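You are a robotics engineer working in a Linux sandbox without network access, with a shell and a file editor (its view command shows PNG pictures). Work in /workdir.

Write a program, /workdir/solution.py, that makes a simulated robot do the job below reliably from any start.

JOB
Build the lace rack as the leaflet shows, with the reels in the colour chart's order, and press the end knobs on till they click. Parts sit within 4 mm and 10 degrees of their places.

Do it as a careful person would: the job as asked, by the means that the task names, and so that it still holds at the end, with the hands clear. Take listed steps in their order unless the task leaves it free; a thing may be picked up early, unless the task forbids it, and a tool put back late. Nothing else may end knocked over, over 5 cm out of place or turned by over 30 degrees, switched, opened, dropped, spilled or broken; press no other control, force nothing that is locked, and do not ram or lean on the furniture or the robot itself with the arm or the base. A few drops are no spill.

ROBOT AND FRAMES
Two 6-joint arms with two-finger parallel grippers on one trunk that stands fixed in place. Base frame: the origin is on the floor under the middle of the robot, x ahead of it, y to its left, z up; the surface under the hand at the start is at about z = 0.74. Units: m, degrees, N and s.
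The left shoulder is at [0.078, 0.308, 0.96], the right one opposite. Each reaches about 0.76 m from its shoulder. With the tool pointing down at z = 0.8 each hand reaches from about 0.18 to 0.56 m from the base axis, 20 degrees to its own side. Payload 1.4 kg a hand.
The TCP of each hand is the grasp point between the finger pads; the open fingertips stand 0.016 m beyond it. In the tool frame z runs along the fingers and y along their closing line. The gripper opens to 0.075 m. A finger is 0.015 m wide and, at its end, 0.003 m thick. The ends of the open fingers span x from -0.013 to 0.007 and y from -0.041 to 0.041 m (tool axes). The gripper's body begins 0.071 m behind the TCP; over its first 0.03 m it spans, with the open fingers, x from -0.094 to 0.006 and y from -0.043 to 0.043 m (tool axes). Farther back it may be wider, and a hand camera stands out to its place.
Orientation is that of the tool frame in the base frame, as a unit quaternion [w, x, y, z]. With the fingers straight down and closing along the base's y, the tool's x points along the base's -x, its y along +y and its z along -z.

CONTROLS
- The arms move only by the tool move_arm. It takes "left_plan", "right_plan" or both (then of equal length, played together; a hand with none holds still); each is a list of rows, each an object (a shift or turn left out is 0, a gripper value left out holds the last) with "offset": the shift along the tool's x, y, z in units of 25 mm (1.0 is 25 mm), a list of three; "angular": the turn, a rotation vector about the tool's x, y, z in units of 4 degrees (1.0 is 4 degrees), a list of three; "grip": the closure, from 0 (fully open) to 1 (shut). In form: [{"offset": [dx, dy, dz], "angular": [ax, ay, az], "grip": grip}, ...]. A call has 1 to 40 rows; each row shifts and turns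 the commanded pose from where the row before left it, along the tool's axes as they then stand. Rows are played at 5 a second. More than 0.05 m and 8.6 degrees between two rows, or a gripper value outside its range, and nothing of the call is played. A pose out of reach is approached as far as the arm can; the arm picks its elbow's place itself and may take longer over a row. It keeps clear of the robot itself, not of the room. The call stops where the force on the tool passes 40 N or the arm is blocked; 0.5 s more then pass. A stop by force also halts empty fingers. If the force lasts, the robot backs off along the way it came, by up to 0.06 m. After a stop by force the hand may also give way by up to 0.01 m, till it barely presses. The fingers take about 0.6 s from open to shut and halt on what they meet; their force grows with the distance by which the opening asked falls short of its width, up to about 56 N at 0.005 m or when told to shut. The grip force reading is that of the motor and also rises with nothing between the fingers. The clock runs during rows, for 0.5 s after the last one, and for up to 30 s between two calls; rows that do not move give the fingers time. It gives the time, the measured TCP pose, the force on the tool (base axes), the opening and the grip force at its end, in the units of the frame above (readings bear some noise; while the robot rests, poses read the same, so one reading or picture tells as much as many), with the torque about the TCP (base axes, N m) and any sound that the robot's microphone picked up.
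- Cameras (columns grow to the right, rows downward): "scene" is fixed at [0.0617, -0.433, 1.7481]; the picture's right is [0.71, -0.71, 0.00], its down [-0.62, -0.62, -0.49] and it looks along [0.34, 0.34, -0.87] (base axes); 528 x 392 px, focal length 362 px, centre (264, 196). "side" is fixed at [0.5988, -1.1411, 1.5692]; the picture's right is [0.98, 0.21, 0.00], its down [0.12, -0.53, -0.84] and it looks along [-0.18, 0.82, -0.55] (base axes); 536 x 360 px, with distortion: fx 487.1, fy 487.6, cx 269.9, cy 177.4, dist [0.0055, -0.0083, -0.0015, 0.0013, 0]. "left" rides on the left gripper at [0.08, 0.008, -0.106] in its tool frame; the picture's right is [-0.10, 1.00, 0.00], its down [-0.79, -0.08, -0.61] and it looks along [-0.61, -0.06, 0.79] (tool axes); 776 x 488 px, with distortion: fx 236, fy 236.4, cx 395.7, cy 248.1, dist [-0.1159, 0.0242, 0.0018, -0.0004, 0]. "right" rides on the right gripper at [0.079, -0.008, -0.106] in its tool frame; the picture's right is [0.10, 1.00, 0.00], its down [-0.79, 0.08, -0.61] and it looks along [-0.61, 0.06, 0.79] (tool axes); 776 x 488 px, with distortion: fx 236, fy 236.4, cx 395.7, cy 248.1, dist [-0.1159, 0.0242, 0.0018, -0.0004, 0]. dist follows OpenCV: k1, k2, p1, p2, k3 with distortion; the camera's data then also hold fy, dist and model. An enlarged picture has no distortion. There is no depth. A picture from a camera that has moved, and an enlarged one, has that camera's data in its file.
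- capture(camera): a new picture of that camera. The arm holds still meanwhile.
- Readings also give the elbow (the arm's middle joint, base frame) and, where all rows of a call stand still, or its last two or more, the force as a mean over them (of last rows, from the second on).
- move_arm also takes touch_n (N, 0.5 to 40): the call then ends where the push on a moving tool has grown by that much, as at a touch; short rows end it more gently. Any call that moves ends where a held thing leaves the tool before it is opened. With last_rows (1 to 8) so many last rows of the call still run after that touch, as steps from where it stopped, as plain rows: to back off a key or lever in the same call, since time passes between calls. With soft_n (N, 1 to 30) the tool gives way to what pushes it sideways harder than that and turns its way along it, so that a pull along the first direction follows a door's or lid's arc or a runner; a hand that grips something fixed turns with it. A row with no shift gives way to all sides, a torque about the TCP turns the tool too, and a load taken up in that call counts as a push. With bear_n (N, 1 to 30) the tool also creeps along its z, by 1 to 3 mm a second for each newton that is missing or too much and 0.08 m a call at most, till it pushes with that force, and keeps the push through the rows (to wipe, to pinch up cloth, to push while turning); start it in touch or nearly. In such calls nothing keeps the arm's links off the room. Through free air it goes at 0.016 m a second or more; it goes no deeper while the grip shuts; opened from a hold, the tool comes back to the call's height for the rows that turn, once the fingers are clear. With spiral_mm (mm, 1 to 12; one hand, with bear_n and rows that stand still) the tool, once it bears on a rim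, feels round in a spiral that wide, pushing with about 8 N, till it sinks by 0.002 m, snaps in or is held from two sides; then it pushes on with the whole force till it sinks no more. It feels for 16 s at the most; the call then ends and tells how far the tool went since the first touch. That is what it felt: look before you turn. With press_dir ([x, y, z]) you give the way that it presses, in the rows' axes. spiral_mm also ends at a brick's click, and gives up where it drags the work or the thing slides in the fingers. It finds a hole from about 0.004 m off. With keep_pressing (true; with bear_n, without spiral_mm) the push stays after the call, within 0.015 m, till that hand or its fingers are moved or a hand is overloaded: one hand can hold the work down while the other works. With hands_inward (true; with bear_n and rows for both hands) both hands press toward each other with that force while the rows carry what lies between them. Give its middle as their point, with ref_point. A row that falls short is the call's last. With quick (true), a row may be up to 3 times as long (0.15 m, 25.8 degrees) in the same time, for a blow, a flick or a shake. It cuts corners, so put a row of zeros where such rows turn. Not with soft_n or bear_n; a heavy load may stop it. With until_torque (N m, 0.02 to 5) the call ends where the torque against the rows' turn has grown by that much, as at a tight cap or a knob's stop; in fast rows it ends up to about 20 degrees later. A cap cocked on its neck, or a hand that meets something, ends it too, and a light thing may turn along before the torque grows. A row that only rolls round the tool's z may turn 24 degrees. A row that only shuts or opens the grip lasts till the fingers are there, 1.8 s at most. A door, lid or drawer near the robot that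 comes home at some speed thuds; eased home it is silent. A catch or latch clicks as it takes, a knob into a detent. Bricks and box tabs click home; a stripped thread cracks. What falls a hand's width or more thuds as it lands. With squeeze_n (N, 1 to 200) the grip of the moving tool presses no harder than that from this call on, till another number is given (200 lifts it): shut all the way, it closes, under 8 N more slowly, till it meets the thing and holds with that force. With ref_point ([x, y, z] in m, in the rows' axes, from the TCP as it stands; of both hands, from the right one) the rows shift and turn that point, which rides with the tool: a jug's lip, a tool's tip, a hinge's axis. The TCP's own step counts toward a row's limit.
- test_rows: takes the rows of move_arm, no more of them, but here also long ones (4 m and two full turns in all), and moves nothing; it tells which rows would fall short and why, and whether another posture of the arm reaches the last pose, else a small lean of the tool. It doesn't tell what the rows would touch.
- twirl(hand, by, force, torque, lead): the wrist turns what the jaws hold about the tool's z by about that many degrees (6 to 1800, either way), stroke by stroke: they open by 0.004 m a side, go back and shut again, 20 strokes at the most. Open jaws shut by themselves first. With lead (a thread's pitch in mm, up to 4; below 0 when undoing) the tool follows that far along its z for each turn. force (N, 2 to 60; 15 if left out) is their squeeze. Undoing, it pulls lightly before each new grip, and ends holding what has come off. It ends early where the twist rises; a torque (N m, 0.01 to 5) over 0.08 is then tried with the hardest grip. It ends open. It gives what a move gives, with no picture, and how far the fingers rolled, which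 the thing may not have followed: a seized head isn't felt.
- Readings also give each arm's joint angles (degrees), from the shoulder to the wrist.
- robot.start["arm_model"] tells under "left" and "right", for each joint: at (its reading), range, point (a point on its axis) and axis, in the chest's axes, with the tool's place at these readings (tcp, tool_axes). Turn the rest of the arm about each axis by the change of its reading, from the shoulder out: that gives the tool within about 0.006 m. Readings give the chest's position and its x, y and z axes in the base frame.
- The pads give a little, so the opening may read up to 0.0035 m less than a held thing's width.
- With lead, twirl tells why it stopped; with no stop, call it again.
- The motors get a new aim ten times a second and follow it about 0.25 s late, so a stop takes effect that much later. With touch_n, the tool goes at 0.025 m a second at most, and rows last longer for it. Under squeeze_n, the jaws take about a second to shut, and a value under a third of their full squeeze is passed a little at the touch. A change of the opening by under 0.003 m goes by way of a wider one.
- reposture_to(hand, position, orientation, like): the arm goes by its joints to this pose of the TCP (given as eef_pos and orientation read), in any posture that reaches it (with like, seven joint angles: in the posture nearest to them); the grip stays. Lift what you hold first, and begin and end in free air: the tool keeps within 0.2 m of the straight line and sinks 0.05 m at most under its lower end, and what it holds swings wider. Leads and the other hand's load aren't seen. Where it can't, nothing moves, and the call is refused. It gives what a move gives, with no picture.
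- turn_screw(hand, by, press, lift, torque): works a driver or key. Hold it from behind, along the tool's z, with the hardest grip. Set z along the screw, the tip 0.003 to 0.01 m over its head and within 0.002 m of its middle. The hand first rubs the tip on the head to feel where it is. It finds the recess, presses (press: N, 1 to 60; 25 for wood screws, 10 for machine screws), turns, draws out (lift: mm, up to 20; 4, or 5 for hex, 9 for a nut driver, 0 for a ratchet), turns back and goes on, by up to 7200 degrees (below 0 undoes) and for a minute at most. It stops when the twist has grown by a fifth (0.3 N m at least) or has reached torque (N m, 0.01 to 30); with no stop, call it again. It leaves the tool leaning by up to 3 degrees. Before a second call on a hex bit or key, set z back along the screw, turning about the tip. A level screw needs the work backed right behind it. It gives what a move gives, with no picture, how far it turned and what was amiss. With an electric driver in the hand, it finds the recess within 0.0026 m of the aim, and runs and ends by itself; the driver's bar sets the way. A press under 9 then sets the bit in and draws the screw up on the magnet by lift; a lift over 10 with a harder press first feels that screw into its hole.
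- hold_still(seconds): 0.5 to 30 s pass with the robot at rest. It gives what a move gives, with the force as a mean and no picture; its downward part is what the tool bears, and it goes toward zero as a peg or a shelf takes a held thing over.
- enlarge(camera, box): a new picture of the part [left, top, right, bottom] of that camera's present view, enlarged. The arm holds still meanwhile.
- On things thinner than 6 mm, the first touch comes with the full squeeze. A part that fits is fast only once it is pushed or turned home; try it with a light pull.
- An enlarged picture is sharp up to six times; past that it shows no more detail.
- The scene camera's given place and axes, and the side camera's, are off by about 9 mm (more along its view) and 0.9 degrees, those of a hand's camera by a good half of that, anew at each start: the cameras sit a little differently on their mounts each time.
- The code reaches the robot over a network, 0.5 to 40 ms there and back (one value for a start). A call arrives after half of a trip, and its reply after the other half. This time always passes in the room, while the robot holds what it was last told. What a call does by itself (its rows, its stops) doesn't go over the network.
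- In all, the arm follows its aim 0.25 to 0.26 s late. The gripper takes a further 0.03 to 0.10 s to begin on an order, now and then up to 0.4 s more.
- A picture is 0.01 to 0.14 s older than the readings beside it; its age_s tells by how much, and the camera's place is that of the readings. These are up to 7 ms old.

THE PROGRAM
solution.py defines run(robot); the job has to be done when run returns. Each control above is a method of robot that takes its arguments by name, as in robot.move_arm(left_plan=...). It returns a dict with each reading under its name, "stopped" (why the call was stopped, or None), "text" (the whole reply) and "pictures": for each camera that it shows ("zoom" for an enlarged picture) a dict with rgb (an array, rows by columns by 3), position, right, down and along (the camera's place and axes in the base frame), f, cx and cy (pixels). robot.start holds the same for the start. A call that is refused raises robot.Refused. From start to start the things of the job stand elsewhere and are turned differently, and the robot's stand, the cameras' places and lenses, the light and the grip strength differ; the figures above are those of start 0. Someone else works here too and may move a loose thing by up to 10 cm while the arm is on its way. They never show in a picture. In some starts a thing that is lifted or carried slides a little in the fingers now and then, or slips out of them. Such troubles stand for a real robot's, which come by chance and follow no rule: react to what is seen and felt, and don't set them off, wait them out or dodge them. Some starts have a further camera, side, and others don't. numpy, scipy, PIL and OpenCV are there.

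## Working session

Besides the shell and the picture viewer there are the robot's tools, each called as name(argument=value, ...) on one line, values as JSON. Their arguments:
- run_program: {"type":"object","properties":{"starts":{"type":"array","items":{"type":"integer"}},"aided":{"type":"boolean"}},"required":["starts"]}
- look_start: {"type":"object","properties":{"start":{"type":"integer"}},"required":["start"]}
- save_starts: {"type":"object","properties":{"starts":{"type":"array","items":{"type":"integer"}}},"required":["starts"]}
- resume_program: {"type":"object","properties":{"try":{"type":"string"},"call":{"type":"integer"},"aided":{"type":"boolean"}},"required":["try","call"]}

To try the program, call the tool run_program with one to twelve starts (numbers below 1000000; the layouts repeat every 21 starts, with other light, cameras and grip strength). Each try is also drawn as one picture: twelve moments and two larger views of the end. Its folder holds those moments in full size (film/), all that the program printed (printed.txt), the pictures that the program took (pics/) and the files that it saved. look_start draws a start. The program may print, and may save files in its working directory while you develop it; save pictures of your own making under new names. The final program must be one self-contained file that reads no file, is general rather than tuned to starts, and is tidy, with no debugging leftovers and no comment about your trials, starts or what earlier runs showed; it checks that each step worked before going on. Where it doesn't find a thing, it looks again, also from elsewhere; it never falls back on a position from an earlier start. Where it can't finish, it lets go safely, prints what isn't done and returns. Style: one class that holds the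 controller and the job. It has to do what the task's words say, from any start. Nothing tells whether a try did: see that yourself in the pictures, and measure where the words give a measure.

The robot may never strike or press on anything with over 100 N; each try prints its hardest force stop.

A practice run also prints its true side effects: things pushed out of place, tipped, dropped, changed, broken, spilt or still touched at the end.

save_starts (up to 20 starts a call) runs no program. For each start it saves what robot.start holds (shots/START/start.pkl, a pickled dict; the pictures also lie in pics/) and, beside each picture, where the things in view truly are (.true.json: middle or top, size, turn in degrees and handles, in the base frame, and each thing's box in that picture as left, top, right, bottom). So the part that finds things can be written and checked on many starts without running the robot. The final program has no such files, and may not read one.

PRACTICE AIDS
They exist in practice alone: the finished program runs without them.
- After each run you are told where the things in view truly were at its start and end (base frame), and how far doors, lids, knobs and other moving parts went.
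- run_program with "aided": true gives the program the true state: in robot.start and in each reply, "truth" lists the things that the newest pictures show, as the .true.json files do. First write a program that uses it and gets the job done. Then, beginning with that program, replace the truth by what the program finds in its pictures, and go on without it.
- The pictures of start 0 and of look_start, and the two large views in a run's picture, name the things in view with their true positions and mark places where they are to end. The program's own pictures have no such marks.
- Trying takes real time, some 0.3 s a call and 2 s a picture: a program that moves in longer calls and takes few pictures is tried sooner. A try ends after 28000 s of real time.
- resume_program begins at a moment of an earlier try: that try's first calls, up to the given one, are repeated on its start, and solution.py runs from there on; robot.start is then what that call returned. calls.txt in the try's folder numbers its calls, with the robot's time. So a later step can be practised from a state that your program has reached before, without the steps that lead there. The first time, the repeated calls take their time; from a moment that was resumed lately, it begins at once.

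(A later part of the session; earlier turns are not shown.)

```bash
cd /workdir/dev; sed -n 286,315p src/50_job.py; cat src/30_motion.py; cat src/20_belief.py
```

```text
        raise Trouble('the base does not get to its place')

    def seat_upright(self):
        """Sets the low end's corner into the slot, draws it against the slot's end and lowers the rest."""
        def at(along, height, lean):
            return pose((SLOT, along * MM, WALL + height * MM)) @ spin(X, lean)

        home, both = pose((SLOT, 0, PLATE)), ['base', 'upright']
        self.place_base()
        self.park('right')
        self.pick('left', 'upright')
        self.watch('right', apply(self.where('base'), home[:3, 3] + 20 * MM * Z), 70, 45, 0.36)
        if not self.look('right', ['base']):
            self.lose('base')
        self.bring('left', 'base', at(5, 30, 3))
        for _ in range(4):
            self.check_hold('left')
            for height in (16, 9.5):
                for hand in ('right', 'left'):
                    self.look(hand, both)
                self.line_up('left', 'base', at(5, height, 3), -0.1125 * Y, X, 0.8 * MM if height < 10 else 4 * MM)
            for step in (at(5, -2, 3), at(-6, -2, 3), at(-6, -9, -0.5), at(-2, -24, 0)):
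                self.lead_to('left', 'base', step, 5 * MM, 0)
            self.loosen('upright', spread(2, 3), self.where('left'))
            if self.look('right', both) == both and self.miss('upright', 'base', home)[2] < 5 * MM:
                break
            self.note('MISSED SLOT', gap(home, self.where('upright', 'base')))
            self.lead_to('left', 'base', at(5, 22, 3))
        else:
            raise Trouble('the upright does not go into the slot')
    # ------------------------------------------------------------ moving

    def send(self, **plans):
        """Plays rows for one hand or both, and returns the reply."""
        count = max(len(rows) for rows in plans.values())
        for first in range(0, count, 40):
            reply = self.robot.move_arm(**{hand + '_plan': (rows + [{}] * count)[first:min(first + 40, count)]
                                           for hand, rows in plans.items()})
            self.heard += ' '.join(line for line in reply['text'].splitlines() if 'heard' in line)
            short = 'out of reach' in reply['text']
            for hand in SIDE if reply['stopped'] else plans:
                arm, tool = self.arms[hand], self.read_tool(reply, hand)
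                self.take_joints(hand, inverse(hand, tool))
                arm.width = min(reply[hand + '_grip_width'], OPEN)
                if (reply['stopped'] or short) and hand in plans:
                    self.note('RESYNC', hand, arm.joints / DEG, (inverse(hand, arm.command) - arm.joints) / DEG)
                    off = np.abs(inverse(hand, arm.command) - arm.joints).max()
                    arm.command, arm.sense, arm.push = tool, np.zeros(6), np.zeros(6)
                    if reply['stopped']:
                        self.avoid(hand)
                    else:
                        self.restart(hand, reply)
                        if off > 4 * DEG and count > 1:
                            raise Trouble('the %s hand falls short of its aim' % hand)
                if arm.held and arm.width < 2 * MM:
                    raise Trouble('the %s has slipped from the fingers' % arm.held)
            if reply['stopped']:
                raise Trouble('the arm stopped: %s' % reply['stopped'])
        return reply

    def avoid(self, hand):
        """Notes that a hand has run into something, so that it comes otherwise next time."""
        self.arms[hand].blocked.append(self.where(hand))
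        self.arms[hand].lead = np.array([-LAG, LAG])

    def restart(self, hand, reply):
        """Makes the pose that was read the commanded one, after the robot has not followed its rows."""
        try:
            reply = self.robot.reposture_to(hand=hand, position=reply[hand + '_eef_pos'],
                                            orientation=reply[hand + '_orientation'], like=reply[hand + '_joint angles'])
            self.note('  restarted', (inverse(hand, self.read_tool(reply, hand)) - self.arms[hand].joints) / DEG)
        except self.robot.Refused as refusal:
            print('the command of the %s hand is not set anew: %s' % (hand, refusal))

    def rows_along(self, hand, path, push):
        """The rows that lead the joints along a path, allowing for their friction and the load.

        The tool's push on what it touches changes evenly to the given force, which a torque may follow.
        """
        arm = self.arms[hand]
        anchor, rows, push = arm.joints, [], np.r_[push, np.zeros(6)][:6]
        weight = SHAPES[arm.held].weight if arm.held else 0
        middle = apply(self.where(arm.held, hand), SHAPES[arm.held].middle) if arm.held else np.zeros(3)
        for i, joints in enumerate(path):
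            moving = np.abs(joints - anchor) > 0.08 * DEG
            arm.sense, anchor = np.where(moving, np.sign(joints - anchor), arm.sense), np.where(moving, joints, anchor)
            tool, motion = forward(hand, joints)
            force, torque = (arm.push + (push - arm.push) * (i + 1) / len(path)).reshape(2, 3) @ tool[:3, :3]
            load = weight * tool[2, :3]
            lead = arm.lead.mean(0) + arm.sense * (arm.lead[1] - arm.lead[0]) / 2
            aim = joints + lead + motion.T @ np.r_[force + load, torque + np.cross(middle, load)] / STIFFNESS
            rows += self.rows_to(hand, forward(hand, np.clip(aim, LOWEST - 3 * DEG, HIGHEST + 3 * DEG))[0])
        arm.push = push
        return rows

    def play(self, hand, path, push=None):
        """Follows a path of the joints. With no push given it lies in free air, where the friction is learnt."""
        arm = self.arms[hand]
        stirred = np.abs(np.array(path) - arm.joints).max(0) > 0.08 * DEG
        reply = self.send(**{hand: self.rows_along(hand, path, 0 if push is None else push)})
        if push is None:
            miss = np.clip(path[-1] - arm.joints, -1.5 * DEG, 1.5 * DEG) * stirred
            arm.lead += miss * np.where(arm.sense == [[-1], [1]], 0.7, 0.35)
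            half = np.clip((arm.lead[1] - arm.lead[0]) / 2, 0.5 * LAG, 1.4 * LAG)
            arm.lead = np.clip(arm.lead.mean(0), -3 * DEG, 3 * DEG) + np.array([-half, half])
        return reply

    def rows_to(self, hand, goal):
        arm = self.arms[hand]
        step = gap(arm.command, goal)
        count = int(max(norm(step[:3]) / 0.048, norm(step[3:]) / (8.3 * DEG))) + 1
        arm.command = goal
        return [{'offset': [float(v) for v in step[:3] @ pose(turn=step[3:] * i / count)[:3, :3] / count / 0.025],
                 'angular': [float(v) for v in step[3:] / count / (4 * DEG)]} for i in range(count)]

    def line(self, hand, goal, pace=15 * MM, push=None):
        """Moves the tool straight to a pose, by about pace a row."""
        start = self.where(hand)
        step = gap(start, goal)
        count = int(max(norm(step[:3]), 0.2 * norm(step[3:])) / pace) + 2
        path = [self.joints_for(hand, start @ nudge(step * part)) for part in eased(count)]
        return self.play(hand, np.clip(path, LOWEST - 2 * DEG, HIGHEST + 2 * DEG), push)

    def settle(self, hand, goal, within=1.5 * MM):
        """Corrects until the tool is at its goal, but does not press on what holds it back."""
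        miss = np.inf
        for _ in range(4):
            before, miss = miss, norm(gap(self.where(hand), goal)[:3])
            if miss < within:
                break
            if miss > max(0.8 * before, 6 * MM):
                self.avoid(hand)
                raise Trouble('something holds the %s hand back' % hand)
            self.play(hand, [self.joints_for(hand, goal)])

    def grip(self, hand, width):
        """Opens the fingers to a width, or shuts them with 0, and returns the width that they have then."""
        self.arms[hand].shut = not width
        self.send(**{hand: [{'grip': float(1 - min(width / OPEN, 1))}]})
        return self.arms[hand].width

    def skin(self, hand, width=None):
        """Points on the hand and on what it holds, in the tool's axes."""
        arm = self.arms[hand]
        points = finger_shape(arm.width if width is None else width).skin
        return np.vstack([points, apply(self.where(arm.held, hand), SHAPES[arm.held].skin)]) if arm.held else points

    def travel(self, hand, goal, pace=28 * MM):
        """Goes by the joints to a pose or to joint angles, arching over whatever stands in the way."""
        arm = self.arms[hand]
        start, end = arm.joints, np.clip(goal if goal.ndim == 1 else self.joints_for(hand, goal), LOWEST, HIGHEST)
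        points, solids = self.skin(hand), np.vstack([self.obstacles([arm.held]), self.hand_solids(OTHER[hand])])

        def free(joints):
            return room(hand, self.tool_at(hand, joints), points, solids)

        def way(parts, lift):
            rise = np.minimum(1, 5 * np.minimum(parts, 1 - parts))
            across = np.clip((parts - 0.08) / 0.84, 0, 1) if lift else parts
            path = start + across[:, None] * (end - start)
            path[:, 1] -= lift * DEG * np.sin(rise * np.pi / 2)
            return path

        parts = np.linspace(0, 1, 21)
        wanted = np.minimum(25 * MM, np.minimum(free(start) + 0.1 * parts, free(end) + 0.1 * (1 - parts)) - 2 * MM)
        best = -np.inf, 0
        for lift in (0, 6, 12, 18, 25, 32):
            best = max(best, (min(free(joints) - need for joints, need in zip(way(parts, lift), wanted)), -lift))
            if best[0] >= 0:
                break
        tools = [forward(hand, joints)[0] for joints in way(parts, -best[1])]
        steps = np.array([gap(a, b) for a, b in zip(tools, tools[1:])])
        length = np.r_[0, np.cumsum(np.maximum(norm(steps[:, :3], axis=1), 0.28 * norm(steps[:, 3:], axis=1)) + 1e-6)]
        count = int(length[-1] / pace) + 3
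        self.play(hand, way(np.interp(eased(count) * length[-1], length, parts), -best[1]))
        if np.abs(end - arm.joints).max() > 3 * DEG:
            self.note('ASTRAY', hand, (end - arm.joints) / DEG)
            arm.command, arm.lead = forward(hand, arm.joints)[0], np.array([-LAG, LAG])
            self.play(hand, [end])

    def park(self, hand):
        rest = np.array([25 * SIDE[hand], -8, 100, 76, 0, 25 * SIDE[hand]]) * DEG
        if np.abs(self.arms[hand].joints - rest).max() > 5 * DEG:
            self.travel(hand, rest)

class LaceRack:
    """The controller and the job."""

    # Each arm's share of the filter, with how far off it may be at first.
    ERRORS = {'joints': np.array([1.2, 1.2, 1.2, 3, 3, 3]) * DEG, 'sag': np.array([0, 0.02, 0.03, 0.06, 0.06, 0]),
              'stand': np.full(3, 3 * MM), 'tool': spread((2, 2, 2), 0.5), 'wobble': spread(1.2, 0.3),
              'camera': spread((4, 4, 7), 0.5)}

    def __init__(self, robot):
        self.robot, self.rng = robot, np.random.default_rng(0)
        self.slots, sizes = {}, []
        shares = [((hand, kind), size) for hand in SIDE for kind, size in self.ERRORS.items()]
        for key, size in shares + [(name, np.zeros(6)) for name in SHAPES]:
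            self.slots[key] = slice(len(sizes), len(sizes) + len(size))
            sizes += list(size)
        self.state, self.cover = np.zeros(len(sizes)), np.diag(np.square(sizes))
        self.parent, self.local, self.known, self.arms = {}, {}, set(), {}
        for hand in SIDE:
            tool, picture = self.read_tool(robot.start, hand), robot.start['pictures'][hand]
            self.arms[hand] = SimpleNamespace(
                joints=inverse(hand, tool), command=tool, width=OPEN, held=None, sense=np.zeros(6),
                lead=np.array([-LAG, LAG]), push=np.zeros(6), mount=inv(tool) @ self.read_camera(picture),
                lens=self.make_view(hand, picture), table=None, shut=False, origin=None, way_out=None, blocked=[])
        self.steadied, self.heard, self.edge = None, '', None

    # ------------------------------------------------------------ what is where

    @staticmethod
    def read_tool(reply, hand):
        w, *axis = unit(np.array(reply[hand + '_orientation'], float))
        return pose(reply[hand + '_eef_pos'], np.eye(3) + 2 * w * skew(axis) + 2 * skew(axis) @ skew(axis))

    @staticmethod
    def read_camera(picture):
        left, _, right = np.linalg.svd(np.array([picture['right'], picture['down'], picture['along']]).T)
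        return pose(picture['position'], left @ right)

    def error(self, hand, kind):
        return self.state[self.slots[hand, kind]]

    def chain(self, name):
        """The true pose of a hand, of (hand, 'camera') or of a part, and how it moves with the filter's state."""
        if name is None:
            return np.eye(4), np.zeros((6, len(self.state)))
        if name in SIDE:
            joints = self.arms[name].joints
            lever = self.levers(name, joints)
            flange, motion = forward(name, joints + self.error(name, 'joints') + lever * self.error(name, 'sag'))
            rates = np.zeros((6, len(self.state)))
            rates[:, self.slots[name, 'joints']], rates[:, self.slots[name, 'sag']] = motion, motion * lever
            rates[:3, self.slots[name, 'stand']] = flange[:3, :3].T
            rates[:, self.slots[name, 'tool']] = rates[:, self.slots[name, 'wobble']] = np.eye(6)
            tool = nudge(self.error(name, 'tool') + self.error(name, 'wobble'))
            return pose(self.error(name, 'stand')) @ flange @ tool, rates
        parent, local = (self.parent[name], self.local[name]) if name in SHAPES else (name[0], self.arms[name[0]].mount)
        frame, rates = self.chain(parent)
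        local = local @ nudge(self.state[self.slots[name]])
        rates = seen_from(local) @ rates
        rates[:, self.slots[name]] = np.eye(6)
        return frame @ local, rates

    @staticmethod
    def levers(hand, joints):
        tool, motion = forward(hand, joints)
        return tool[2, :3] @ motion[:3]

    def where(self, name, seen_by=None):
        return inv(self.chain(seen_by)[0]) @ self.chain(name)[0]

    def joints_for(self, hand, tool):
        """The joint readings at which the tool truly has this pose."""
        flange = pose(-self.error(hand, 'stand')) @ tool @ inv(nudge(self.error(hand, 'tool') + self.error(hand, 'wobble')))
        joints = inverse(hand, flange) - self.error(hand, 'joints')
        return joints - self.levers(hand, joints) * self.error(hand, 'sag')

    def tool_at(self, hand, joints):
        """The true pose of the tool at these joint readings."""
        true = joints + self.error(hand, 'joints') + self.levers(hand, joints) * self.error(hand, 'sag')
        return (pose(self.error(hand, 'stand')) @ forward(hand, true)[0]
                @ nudge(self.error(hand, 'tool') + self.error(hand, 'wobble')))

    def put(self, name, parent, local, doubt, axes=None):
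        """Starts a part's estimate afresh: on the table (parent None), in a hand or on another part."""
        slot = self.slots[name]
        self.parent[name], self.local[name] = parent, local
        self.state[slot] = self.cover[slot] = self.cover[:, slot] = 0
        self.known.add(name)
        self.loosen(name, doubt, axes)

    def lose(self, name):
        """Notes that a part is not where it was thought to be, and gives up the step."""
        self.known.discard(name)
        raise Trouble('the %s is not where it was' % name)

    def attach(self, name, parent, nominal=None, kept=np.ones(6)):
        """Hands a part over to a new parent. In all but the kept motions it takes the nominal pose there."""
        placed, rates = self.relative(name, parent)
        local = placed if nominal is None else nudge(kept * gap(np.eye(4), placed @ inv(nominal))) @ nominal
        change, slot = np.eye(len(self.state)), self.slots[name]
        change[slot] = seen_from(local) * kept @ seen_from(inv(placed)) @ rates
        self.parent[name], self.local[name], self.state[slot] = parent, local, 0
        self.cover = change @ self.cover @ change.T

    def loosen(self, key, doubt, axes=None):
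        """Adds doubt to an estimate, in its own axes or in those given."""
        root = np.diag(doubt) if axes is None else seen_from(inv(axes) @ self.where(key)) * doubt
        self.cover[self.slots[key], self.slots[key]] += root @ root.T

    def take_joints(self, hand, joints):
        """Notes a new reading. The play in the joints forgets itself as the arm moves."""
        arm, slot = self.arms[hand], self.slots[hand, 'wobble']
        kept = np.exp(-np.maximum(np.abs(joints - arm.joints) - 0.15 * DEG, 0).sum() / (25 * DEG))
        self.state[slot] *= kept
        self.cover[slot] *= kept
        self.cover[:, slot] *= kept
        self.loosen((hand, 'wobble'), self.ERRORS['wobble'] * np.sqrt(1 - kept ** 2))
        arm.joints = joints

    def solids(self, leave_out=()):
        """The solids of all known parts but those left out, in the base frame."""
        found = [moved(SHAPES[name].solids, self.where(name)) for name in sorted(self.known - set(leave_out))]
        return np.vstack(found + [TABLE_AND_DECK[:0]])

    def obstacles(self, leave_out=()):
        return np.vstack([self.solids(leave_out), TABLE_AND_DECK])

    def outline(self, names):
        """Points on the skin of those of these parts that are known."""
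        return np.vstack([apply(self.where(name), SHAPES[name].skin) for name in names if name in self.known]
                         + [np.zeros((0, 3))])

    def hand_solids(self, hand):
        return moved(finger_shape(self.arms[hand].width).solids, self.where(hand))

    # ------------------------------------------------------------ measuring

    @staticmethod
    def make_view(hand, picture):
        return SimpleNamespace(hand=hand, rgb=picture['rgb'], fx=picture['f'], fy=picture.get('fy', picture['f']),
                               cx=picture['cx'], cy=picture['cy'], dist=picture.get('dist', np.zeros(5)), blurred={})

    def window(self, hand, points, border=12):
        """The part of a hand's view that shows these points, or None where that is most of it."""
        lens = self.arms[hand].lens
        pixels = project(lens, apply(inv(self.where((hand, 'camera'))), points))
        pixels, size = pixels[pixels[:, 0] > 0], np.array(lens.rgb.shape[1::-1])
        part = max(((np.ptp(pixels, axis=0) + 2 * border) / size).max(), 1 / 5) if len(pixels) else 1
        if part > 0.6:
            return None
        corner = np.clip((pixels.min(0) + pixels.max(0) - part * size) / 2, 0, (1 - part) * size)
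        return [int(v) for v in np.r_[corner, corner + part * size]]

    def picture(self, hand, window=None):
        """A picture from a hand's camera, enlarged if a window is given."""
        arm = self.arms[hand]
        if window:
            picture = self.robot.enlarge(camera=hand, box=window)['pictures']['zoom']
        else:
            picture = self.robot.capture(camera=hand)['pictures'][hand]
        self.take_joints(hand, inverse(hand, self.read_camera(picture) @ inv(arm.mount)))
        view = self.make_view(hand, picture)
        view.joints, view.width = arm.joints, arm.width
        return view

    def in_front(self, view, leave_out=()):
        """All that may hide a part, in the camera's axes."""
        hands = [self.hand_solids(hand) - [0, 0, 0, 1.5 * MM] for hand in SIDE]
        parts = self.solids(leave_out) + [0, 0, 0, 0.3 * MM]
        return moved(np.vstack(hands + [parts]), inv(self.where((view.hand, 'camera'))))

    def relative(self, name, seen_by):
        """A pose in another's axes, and how it moves with the filter's state."""
        (frame, rates), (origin, origin_rates) = self.chain(name), self.chain(seen_by)
        placed = inv(origin) @ frame
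        return placed, rates - seen_from(placed) @ origin_rates

    def match(self, view, name):
        """Fits a part's edges, or the hand's own fingers, to a picture without changing the estimate."""
        own = name in SIDE
        placed, rates = self.relative(name, (view.hand, 'camera'))
        noise = np.diag(spread(0.25, 0.12) ** 2)
        fit = fit_edges(view, finger_shape(self.arms[name].width) if own else SHAPES[name], placed,
                        rates @ self.cover @ rates.T + noise, None if own else self.in_front(view, [name]), self.rng)
        if fit:
            fit.name, fit.camera, fit.noise = name, (view.hand, 'camera'), noise
        return fit

    def accept(self, fit):
        """Updates the filter with a fit."""
        before = self.state.copy()
        for _ in range(3):
            placed, rates = self.relative(fit.name, fit.camera)
            shared = self.cover @ rates.T
            gain = shared @ inv(np.eye(6) + fit.information @ (rates @ shared + fit.noise))
            miss = gap(placed, fit.pose) + rates @ (self.state - before)
            self.state = before + gain @ (fit.information @ miss + fit.pull)
        self.cover = self.cover - gain @ fit.information @ shared.T
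        self.cover = (self.cover + self.cover.T) / 2

    def allow_shift(self, name):
        """Adds the doubt by which a part may have slid in the fingers, or shifted where it lies."""
        parent = self.parent[name]
        if parent in SIDE:
            self.loosen(name, spread((4, 0.5, 4), (2, 9, 2)), self.where(parent))
        elif parent == 'base':
            self.loosen(name, spread((2, 2, 0.5), (0.3, 2.5, 0.7)))
        elif parent == 'upright':
            self.loosen(name, spread((4, 0.5, 1), (0.1, 2, 1)), self.where(parent) @ pose(HOLES[RODS.index(name)]))
        elif parent in RODS:
            self.loosen(name, spread((4, 1.5, 1.5), 3))
        else:
            self.loosen(name, spread((6, 6, 3), (0.5, 0.5, 3)), pose(self.where(name)[:3, 3]))

    def measure(self, view, name, least=0.45):
        """Measures a part in a picture, and tells whether it is there. A held or ill-fitting one may have shifted."""
        fit = self.match(view, name)
        if not fit:
            return False
        support, parent = fit.support * (fit.surprise < 4), self.parent.get(name)
        # Seen along the fingers, the tip of a held rod is easily mistaken for an edge behind it.
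        if name in SHAPES and (support < 0.55 or parent in SIDE) and not (name in RODS and parent == view.hand):
            cover, rays = self.cover.copy(), unit(apply(self.where(name, fit.camera), SHAPES[name].skin))
            self.allow_shift(name)
            wider = self.match(view, name) or fit
            aside = norm(np.cross(rays, apply(wider.pose, SHAPES[name].skin)), axis=1).max()
            if wider.support > max(least + 0.05, support + 0.14) and (aside > 1.5 * MM or support < least):
                self.note('  SHIFTED', name, parent)
                fit = wider
            else:
                self.cover = cover
        good = fit.support >= least and fit.surprise < 6
        if good:
            self.accept(fit)
        return good

    def close_up(self, hand, names, border=12):
        points = np.vstack([apply(self.where(name), SHAPES[name].edges[:, :3]) for name in names])
        return self.picture(hand, self.window(hand, points, border))

    def check_hold(self, hand):
        """Looks closely at a held part, which may have slid in the fingers."""
        name = self.arms[hand].held
        for border in (18, 35, 60):
            if self.measure(self.close_up(hand, [name], border), name):
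                return
            self.note('  UNSEEN IN HAND', name)
            self.loosen(name, spread((7, 0.5, 7), (2, 14, 2)), self.where(hand))
        raise Trouble('the %s does not sit well in the fingers' % name)

    def look(self, hand, names, points=None):
        """Takes a picture, enlarged on the points or else on the parts, and returns the parts that it confirms."""
        view = self.close_up(hand, names) if points is None else self.picture(hand, self.window(hand, points))
        return [name for name in names if self.measure(view, name)]
```

```bash
cd /workdir/dev; cat dbg.py; cat build.py; cat ed.py; cat mock.py
```

```text
"""dev wrapper: logs every picture with the filter's state, prints to trace.txt"""
import pickle, copy, time, os, traceback
from job import *
np.set_printoptions(suppress=True, precision=1, linewidth=170)
def mmdeg(v): return np.r_[v[:3]/MM, v[3:]/DEG]
class Spy:
    def __init__(s, r): s.r=r; s.start=r.start; s.Refused=r.Refused; s.last=r.start; s.truth=r.start.get('truth'); s.t=0; s.n=0
    def __getattr__(s, k):
        f=getattr(s.r,k)
        def g(**a):
            out=f(**a); s.n+=1; s.last=out; s.t=out.get('t',s.t)
            if out.get('truth'): s.truth=out['truth']
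            if k not in('capture','enlarge'):
                ex=[l for l in out['text'].split('\n') if not l.startswith(('left_','right_','chest','t:','truth')) and 'joints allow' not in l]
                if ex: s.owner.say('  >>',ex)
            return out
        return g
class Dbg(LaceRack):
    def __init__(s, robot):
        spy=Spy(robot); spy.owner=s; s.log=open('trace.txt','a'); s.npic=0; os.makedirs('v',exist_ok=True); super().__init__(spy)
    def say(s,*a): print('%5.0f %3d'%(s.robot.t,s.robot.n),*a,file=s.log,flush=True)
    def snap(s): return copy.deepcopy({k:v for k,v in s.__dict__.items() if k not in('robot','log')})
    def picture(s,hand,*a,**k):
        v=super().picture(hand,*a,**k); s.npic+=1; v.n=s.npic; d=s.snap()
        for arm in d['arms'].values(): arm.lens.rgb=np.zeros((488,776,0),np.uint8); arm.lens.blurred={}
        pickle.dump((d,v,s.robot.truth),open('v/%03d.pkl'%s.npic,'wb')); return v
    def match(s,view,name):
        T=s.where(name,(view.hand,'camera')); f=super().match(view,name)
        if f: s.say('   pic',getattr(view,'n',0),view.hand,'z%.1f'%(view.fx/236),name,'n',f.count,'sup %.2f sur %.1f'%(f.support,f.surprise),"fat %.2f"%f.debug[4],mmdeg(gap(T,f.pose)))
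        else: s.say('   pic',getattr(view,'n',0),view.hand,name,'not in view')
        return f
    def true(s,name):
        key={'base':'base','upright':'upright'}.get(name,'rod' if name in RODS else 'reel' if name in REELS else 'knob')
        T=s.where(name); c=apply(T,np.array({'base':[0,0,.017],'upright':[0,0,.084]}.get(name,[0,0,0.])))
        ts=sorted([t for t in s.robot.truth or [] if key in t['name']],key=lambda t:norm(t['centre']-c))
        if ts: s.say('   truth',name,(np.array(ts[0]['centre'])/MM),'yaw',ts[0]['yaw'],'tilt',ts[0].get('tilt'),'| belief-truth',(c-ts[0]['centre'])/MM,'yaw %.1f'%heading(T))
        return ts[0] if ts else None
def restore(run,n,cls=LaceRack):
    import glob
    d,v,tr=pickle.load(open(glob.glob('/workdir/runs/%s/v/%03d.pkl'%(run,n))[0],'rb')); s=cls.__new__(cls); s.shifted=set(); s.edge=0.23; s.__dict__.update(d); [a.__dict__.setdefault("blocked",[]) for a in s.arms.values()]; return s,v,tr
def overlay(v,fits):
    im=v.rgb.copy()
    for f in fits:
        if f:
            for p,g in zip(*f.debug[:2]): cv2.circle(im,(int(p[0]*8),int(p[1]*8)),9,(0,255,0) if g>0.3 else (255,0,0),-1,cv2.LINE_AA,3)
    return im
def show(ims,cols=2,scale=1,name='m'):
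    import mont; mont.mont(ims,'/workdir/pics/%s.png'%name,cols,scale)
import json, glob
def truth_of(start):
    th={}
    for f in glob.glob(f'/workdir/shots/{start%21}/**/*.true.json',recursive=True):
        d=json.load(open(f)); d=d if isinstance(d,list) else d.get('things',d)
        for t in d: th[(t['name'],tuple(np.round(t['centre'],2)))]=t
    g=lambda n:[t for (k,_),t in th.items() if n in k]; out={}
    for n in('base','upright'): t=g(n)[0]; out[n]=pose([*t['centre'][:2],TABLE])@spin(Z,t['yaw'])
    for n,t in zip(RODS,sorted(g('rod'),key=lambda t:t['centre'][0])): out[n]=pose(t['centre'])@spin(Z,(t['yaw']+90)%180-180)
    C=np.array([t['centre'] for t in g('reel')]); D=C[:,None]-C; m=(np.abs(norm(D,axis=2)-0.055)<0.004)&(D[...,1]>0); a=unit(D[m].mean(0)); u=np.cross(a,Z)
    A_,U=C@a,C@u; grid=[['black','yellow','teal','green'],['blue','brown','purple','pink'],['grey','red','white','orange']]
    i=np.round((U-U.min())/0.09); j=np.round((A_.max()-A_)/0.055); o=(C-i[:,None]*0.09*u+j[:,None]*0.055*a).mean(0)
    for i in range(3):
        for j in range(4): out[grid[i][j]]=pose(o+i*0.09*u-j*0.055*a)@spin(Z,np.arctan2(a[1],a[0])/DEG)
    return out
class Off(Dbg):
    def say(s,*a):
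        if s.verbose: print(*a)
    verbose=True
    def goto(s,run,n):
        d,v,_=restore(run,n)
        for h in SIDE: s.take_joints(h,d.arms[h].joints); s.arms[h].width=d.arms[h].width
        return v
def _note(s,*w): s.say(*[mmdeg(x) if isinstance(x,np.ndarray) and x.shape==(6,) else ('%.4f'%x if isinstance(x,float) else x) for x in w])
Dbg.note=_note
def _save(s,tag):
    d=s.snap(); pickle.dump((d,s.robot.n),open('ck_%s.pkl'%tag,'wb')); s.say('CHECKPOINT',tag,'call',s.robot.n); print('ck',tag,s.robot.n)
Dbg.save=_save
def load(robot,run,tag,cls=None):
    cls=cls or Dbg; s=cls.__new__(cls); d,n=pickle.load(open('/workdir/runs/%s/ck_%s.pkl'%(run,tag),'rb')); s.__dict__.update(d)
    s.robot=Spy(robot); s.robot.owner=s; s.robot.n=n; s.log=open('trace.txt','a'); os.makedirs('v',exist_ok=True); return s
def cheat_survey(s,start):
    T=truth_of(start)
    for h in SIDE: s.park(h)
    for n in T: s.put(n,None,T[n],spread((1,1,0.3),(0.1,0.1,0.5)) if n in('base','upright') else spread(1,(0.1,0.5,1.5)))
    for h,k in SIDE.items():
        zs=[]; ws=[]
        for p,yaw,t in(([0.30,0.06*k,1.0],-10*k,10),([0.33,0.18*k,1.0],45*k,20),([0.29,0.40*k,1.01],5*k,10)):
            s.travel(h,downward(p,yaw,t)); v=s.picture(h)
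            for n in('base','upright'): s.measure(v,n,0.6)
            zs.append(s.picture(h,apply(s.where(h),finger_shape(OPEN).edges[:,:3]),border=25))
        zs[-1].rgb=np.max([z.rgb for z in zs],0); s.measure(zs[-1],h)
        s.park(h)
import glob
open('/workdir/dev/job.py','w').write(''.join(open(f).read() for f in sorted(glob.glob('/workdir/dev/src/*.py'))))
import sys
def sub(f,a,b,n=1):
    p='/workdir/dev/src/'+{'g':'10_geom','b':'20_belief','m':'30_motion','f':'40_find','j':'50_job'}[f]+'.py'; t=open(p).read()
    assert t.count(a)==n,(f,t.count(a),a); open(p,'w').write(t.replace(a,b))
def between(f,a,z,b):
    p='/workdir/dev/src/'+{'g':'10_geom','b':'20_belief','m':'30_motion','f':'40_find','j':'50_job'}[f]+'.py'; t=open(p).read()
    assert t.count(a)==1,(f,t.count(a),a); i=t.index(a); k=t.index(z,i+1); open(p,'w').write(t[:i]+b+t[k:])
from dbg import *
import sys
from scipy.spatial.transform import Rotation as Ro
class M(LaceRack):
    def send(s,**plans):
        for h,rows in plans.items():
            a=s.arms[h]; s.t+=0.2*len(rows)+0.5
            if 'grip' in rows[0]: a.width=OPEN*(1-rows[0]['grip']) or s.expect
        s.heard+='snap'; return {'left_force':0,'right_force':0}
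    def play(s,h,path,push=None):
        a=s.arms[h]; s.send(**{h:s.rows_along(h,path,0 if push is None else push)}); pts=s.skin(h); fn=[f.name for f in traceback.extract_stack()[-4:-1]]
        if 'travel' in fn:
            S=np.vstack([s.obstacles([a.held]),s.hand_solids(OTHER[h])]); r=[room(h,s.tool_at(h,j),pts,S)/MM for j in path]
            if min(r)<min(r[0],r[-1],12)-3 or min(r)<2: s.out.append('%s:%s room %.0f %s at %d/%d'%(s.step,fn[-2],min(r),s.hit(h,path[int(np.argmin(r))]),np.argmin(r),len(r)))
        r=min(distance(limbs(h,s.tool_at(h,j)),s.obstacles([a.held])).min()-BALL for j in path[::2])/MM
        if r<8: s.out.append('%s:%s limb %.0f'%(s.step,fn[-2],r))
        L=min(leeway(j) for j in path)
        if L<1: s.out.append('%s:%s lee %.0f'%(s.step,fn[-2],L))
        a.joints=path[-1]; return {'left_force':0,'right_force':0}
    def hit(s,h,j):
        P=apply(s.tool_at(h,j),s.skin(h)); d={n:distance(P,moved(SHAPES[n].solids,s.where(n))).min() for n in s.known if n!=s.arms[h].held}; d['hand']=distance(P,s.hand_solids(OTHER[h])).min(); d['table']=P[:,2].min()-TABLE; return min(d,key=d.get)
    def best_hold(s,h,n,o,frame=None):
        r=super().best_hold(h,n,o,frame)
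        if r[0]<0.6 and n not in KNOBS:
            T=s.where(n)@r[1]; j=s.joints_for(h,T); s.out.append('%s %s %s room %.0f %s'%(n,(j/DEG).round(),(s.joints_for(h,pose(.05*Z)@T)/DEG).round(),room(h,T,finger_shape(r[2]+.02).skin,s.obstacles([n]))/MM,T[:3,2]*10))
        return r
    def take(s,h,n,g,w): s.expect=w; super().take(h,n,g,w)
    def take_head(s,*a): s.expect=.019; super().take_head(*a)
    def picture(s,*a): return None
    def measure(s,*a): return True
    def check_lie(s,*a): pass
    def true(s,n): pass
    def check_colour(s,*a): pass
    def straighten(s): s.put('upright','base',pose((SLOT,0,PLATE))@spin(Y,2.9),spread(1,1)); s.expect=0; super().straighten()
    def note(s,*w):
        if w[0]=='STEP': s.step=w[1][4:]
        if w[0] in('PICK','ease','knob to') and w[-1]<0.7: s.out.append('%s:%s %.2f'%(s.step,w[0],w[-1]))
        if w[0]=='TROUBLE': s.out.append('TROUBLE %s %s'%(w[1],[f.name for f in traceback.extract_tb(w[1].__traceback__)]))
        if w[0]=='knob to': s.out.append('k%d,%d'%tuple(w[1]))
    def survey(s):
        for h in SIDE: s.park(h)
        s.edge={0:.23,5:.25,12:.285,4:.235,6:.235,15:.235}.get(s.st,.2); T=truth_of(s.st); c=np.mean([T[k][:3,3] for k in REELS],0); T['reel tray']=pose((*c[:2],TABLE))@spin(Z,heading(T['red'])); T['rod tray']=T[RODS[1]]@pose((-.004,0,-.024))
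        for n in T: s.put(n,None,T[n],spread(1,1))
        for k,p in zip(KNOBS,KN.get(s.st,[None]*3)):
            while p is None or (s.st not in KN and distance(np.array([[p[0]*MM,p[1]*MM,.743]]),s.solids())[0]<.04): p=s.rng.uniform((230,-150),(640,580))
            s.put(k,None,pose((p[0]*MM,p[1]*MM,TABLE))@rests(k)[0],spread(1,1))
KN={1:[[250,489],[494,320],[562,351]],10:[[276,143],[347,160],[309,-152]],19:[[599,386],[624,63],[385,153]],4:[[532,270],[308,400],[369,479]],7:[[547,83],[378,307],[343,482]],9:[[458,236],[345,101],[417,459]],12:[[414,376],[355,126],[488,300]]}
for st in eval(sys.argv[1]):
    s=M(SimpleNamespace(start=pickle.load(open('/workdir/shots/%d/start.pkl'%st,'rb')))); s.st=st; s.t=0; s.out=[]; s.rng=np.random.default_rng(st); t0=time.time(); s.build()
    print(st,'t %.0f cpu %.0f'%(s.t,time.time()-t0),'; '.join(dict.fromkeys(s.out)),flush=True)
```

```bash
cd /workdir/runs; for d in 022_*; do echo $d; grep -E "by joints|press |NO SNAP|heard|knob at|knob \[" $d/trace.txt | awk '/knob \[/{f=1} f' | cut -c1-130 | head -34; done 2>/dev/null | head -130
```

```text
022_start126
  660 515 at grasp first knob [1.3 0.  0.1 0.1 0.  0.3]
  692 531 at grasp first knob [ 0.2 -0.6  1.3  0.   0.   0.1]
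  713 546 knob [21.9 -2.8 29. ] [-1.9 -0.5  4.1  0.4  1.3  2.7]
  716 548 knob [10.6  0.2  0.2]
  719 550   >> ['heard: snap']
  719 550 by joints [-9.1  0.3 -0.8]
  735 561 knob at [ 99.6 -75.1  64.5] [66.   0.  -0.1]
  756 570 at grasp second knob [ 1.6  0.3  1.1 -0.1 -0.  -0. ]
  796 586 at grasp second knob [-1.   0.6  1.5  0.4  0.2  0.2]
  817 601 knob [22.1 -4.7 30.7] [-2.1 -2.8  6.   0.5  0.6  1.7]
  820 603 knob [10.1  0.9  1.4]
  824 606   >> ['heard: snap']
  824 606 by joints [-9.4  1.2 -0.9]
  840 617 knob at [ 99.7  -1.3 101.1] [66.1 -0.1  0.1]
022_start127
  628 497 at grasp first knob [ 1.1 -0.2 -1.   0.2 -0.1  0.2]
  660 514 at grasp first knob [ 0.  -1.1  0.6  0.2  0.  -0.2]
  684 530 knob [21.6 -2.6 28.5] [-1.6  0.4  3.6  0.9  3.1  0.2]
  686 532 knob [12.5  2.5 -0.7]
  691 536 by joints [-9.7 -0.3  0.6]
  693 537   >> ['heard: snap']
  693 537 press 3 [-11.4  -0.    0.8] [-68.1   0.6   1.2]
  710 548 knob at [100.  -75.8  64.8] [66.4  0.   0.1]
  730 558 at grasp second knob [ 1.1  1.1  1.2 -0.2 -0.2 -0.2]
  761 575 at grasp second knob [-1.7 -0.6  0.8  0.1  0.   0.1]
  782 591 knob [20.7 -5.3 28.3] [-0.7  3.4  4.7  0.2  2.3 -1.6]
  785 593 knob [13.8 -0.5 -0.8]
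  788 595 by joints [-3.8 -0.5 -1.6]
  790 596   >> ['heard: snap']
  790 596 press 3 [-10.6  -0.6   0. ] [-68.1   2.    2.4]
  805 607 knob at [ 99.7  -1.2 100.5] [65.4 -0.1  0. ]
  824 615 at grasp third knob [-0.2  0.1  0.8 -0.2 -0.1  0. ]
  853 631 at grasp third knob [ 0.5 -1.2  0.1 -0.1 -0.1  0. ]
  874 646 knob [20.5 -1.9 31. ] [-0.5 -3.3  4.2  0.1 -1.4 -3.5]
  877 648 knob [13.9 -1.8 -1.5]
  880 650 by joints [-4.5 -0.   0.2]
  882 651   >> ['heard: snap']
  882 651 press 3 [-12.2  -0.2   1.8] [-67.3   0.7   2.3]
  895 662 knob at [ 99.8  74.9 133.7] [66.  0.  0.]
022_start128
022_start130
  736 539 at grasp first knob [-0.   1.2 -0.7 -0.2 -0.2 -0.1]
  767 555 at grasp first knob [ 1.1 -0.6  0.9  0.1  0.3  0. ]
  789 571 knob [19.3  2.  29.7] [ 0.7 -3.1  2.8  0.3  0.9  1.5]
  792 573 knob [ 9.8 -0.4  1.4]
  796 576 by joints [-9.7  0.5 -0.1]
  797 577   >> ['head pan, tilt: [9.1, 61.9]', 'heard: snap']
  797 577 press 3 [-11.1   0.4   0.8] [-67.7  -0.1   3.2]
  814 588 knob at [100.  -75.9  66.8] [66.5 -0.   0. ]
  832 596 at grasp second knob [-0.7  0.4  0.1 -0.3 -0.2  0.1]
  863 612 at grasp second knob [ 0.6 -0.3 -0.1 -0.1  0.1  0.1]
  884 627 knob [21.2 -1.6 29.6] [-1.2 -1.1  3.8  0.1  1.6  0.4]
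  887 629 knob [ 8.6 -0.   0.3]
  893 634 by joints [-9.8  0.2 -0.6]
  895 635   >> ['head pan, tilt: [9.1, 61.9]', 'heard: snap']
  895 635 press 3 [-11.9  -0.    0.3] [-68.   -0.7   3.1]
  910 646 knob at [ 99.7  -0.4 100.3] [66.  -0.1 -0.1]
  930 654 at grasp third knob [-0.8  0.1 -0.2 -0.  -0.1 -0.1]
  960 670 at grasp third knob [ 0.4 -1.4 -1.   0.3  0.   0.1]
  984 685 knob [21.  -2.2 30.2] [-1.  -3.2  3.6 -0.1  1.2  3.3]
  986 687 knob [11.1 -0.2  0.7]
  992 692 by joints [-9.3  0.7 -0.4]
  994 693   >> ['head pan, tilt: [9.1, 61.9]', 'heard: snap']
  994 693 press 3 [-11.1  -0.5   0.1] [-67.3  -0.8   3.3]
 1009 704 knob at [ 99.4  74.8 133.9] [66.1  0.1 -0. ]
022_start131
  923 687 at grasp first knob [ 0.5 -1.  -1.   0.1  0.2  0.2]
  952 703 at grasp first knob [-0.2  0.4 -0.9  0.2  0.3  0.3]
  974 720 knob [19.8  3.1 28.4] [ 0.2 -3.5  1.8 -0.2  0.1  1.6]
  977 722 knob [11.2 -2.  -1.1]
  980 724 by joints [-7.5 -0.6 -0.4]
  981 725 press 3 [-8.4 -0.7  0.2] [-66.7   0.3   4.4]
  982 726   >> ['heard: snap']
  982 726 press 6 [-9.3 -0.7  1. ] [-65.7  -0.    3.7]
  998 737 knob at [ 99.7 -75.3  65. ] [66.3 -0.   0.1]
 1016 745 at grasp second knob [-0.1  0.5 -0.2 -0.1  0.3  0.1]
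 1046 761 at grasp second knob [-0.5 -0.1  0.5  0.1  0.1 -0.2]
 1094 786 at grasp second knob [-1.3  0.4  0.   0.   0.1  0.1]
 1141 811 at grasp second knob [ 0.6 -1.  -0.9  0.5  0.2  0.7]
 1188 836 at grasp second knob [ 1.1  0.9 -0.8 -0.1  0.2 -0. ]
 1235 861 at grasp second knob [ 1.4  0.4 -0.2 -0.   0.3 -0.1]
022_start132
  682 531 at grasp first knob [ 0.4  1.6  0.1 -0.1  0.1 -0.2]
  713 548 at grasp first knob [ 0.7  1.5 -0.9 -0.1  0.2  0.1]
  736 564 knob [22.9  2.8 29.5] [-2.9 -3.8  2.3  0.2  2.1 -1.2]
  739 566 knob [10.1  1.4 -0.6]
  742 568 by joints [-2.7 -0.6 -0.1]
  744 569   >> ['heard: snap']
  744 569 press 3 [-9.9 -0.4  1.1] [-67.7   0.1   1.8]
  760 580 knob at [ 99.8 -75.9  66.1] [66.2 -0.   0. ]
  778 588 at grasp second knob [ 0.5 -0.3 -0.   0.2  0.1  0.3]
  808 604 at grasp second knob [-0.9 -0.6 -1.1 -0.2  0.2 -0.1]
  830 620 knob [20.4  2.1 32.1] [-0.4 -4.9  4.3  0.3  1.9  2.3]
  833 622 knob [9.9 2.1 0.1]
  838 626 by joints [-2.6  0.4 -0.4]
  839 627   >> ['heard: snap']
  839 627 press 3 [-8.9 -0.9  1.7] [-67.1  -0.2   2.5]
  854 638 knob at [ 99.8  -0.6 100.3] [66.3 -0.   0. ]
  872 646 at grasp third knob [-0.1  0.3  1.4  0.1 -0.1 -0.3]
  902 662 at grasp third knob [ 1.2 -0.7  1.2 -0.   0.   0.2]
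  926 681 knob [20.7 -2.7 25. ] [-0.7  2.5  1.4  0.3  2.2  0.6]
  928 683 knob [10.4  2.   0.7]
  932 686 by joints [-5.1  0.2  0.1]
  934 687   >> ['heard: snap']
  934 687 press 3 [-11.8  -0.6   1.3] [-67.5   0.1   1.7]
  949 698 knob at [ 99.4  74.4 133.6] [66.  0. -0.]
022_start133
  762 600 at grasp first knob [-0.3 -0.1  0.9 -0.1 -0.1  0.2]
  796 618 at grasp first knob [ 0.3 -0.4 -0.6 -0.  -0.3 -0.1]
  819 635 knob [24.   3.2 28.7] [-4.  -4.2 -0.7  0.   0.   0. ]
  822 637 knob [8.3 0.8 1.1]
  825 639   >> ['heard: snap', 'stops so far: 2']
  825 639 by joints [-7.7 -0.9 -1.4]
  840 650 knob at [100.1 -76.1  67.3] [65.9 -0.   0.1]
  857 658 at grasp second knob [ 0.3 -0.1  0.4 -0.1 -0.   0. ]
  894 677 at grasp second knob [-1.2  0.4  0.7 -0.1 -0.1  0.1]
  916 693 knob [20.2  1.  25.5] [-0.2  0.2 -1.1  0.6  0.5  0.3]
  918 695 knob [ 9.7  0.4 -0.6]
  922 698 by joints [-3.6 -0.5 -1.2]
  923 699 press 3 [-5.1 -0.4 -0.6] [-68.5  -1.4   3. ]
  925 700   >> ['heard: snap', 'stops so far: 2']
  925 700 press 6 [-11.2  -1.    0.9] [-66.3  -1.8   2.7]
  940 711 knob at [99.8 -0.5 99.7] [66.2 -0.   0.1]
  958 719 at grasp third knob [ 1.4 -0.5  0.4 -0.   0.3 -0.2]
  996 736 at grasp third knob [ 0.6 -1.   0.4 -0.   0.2  0. ]
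 1017 751 knob [20.4  0.2 33. ] [-0.4 -6.9  1.1 -0.2 -2.  -5.5]
 1020 753 knob [ 9.8  0.2 -2.5]
 1023 755 by joints [-0.8  4.3 -3.2]
 1024 756 press 3 [-2.3  4.5 -3.1] [-71.3  -0.6   2.6]
```

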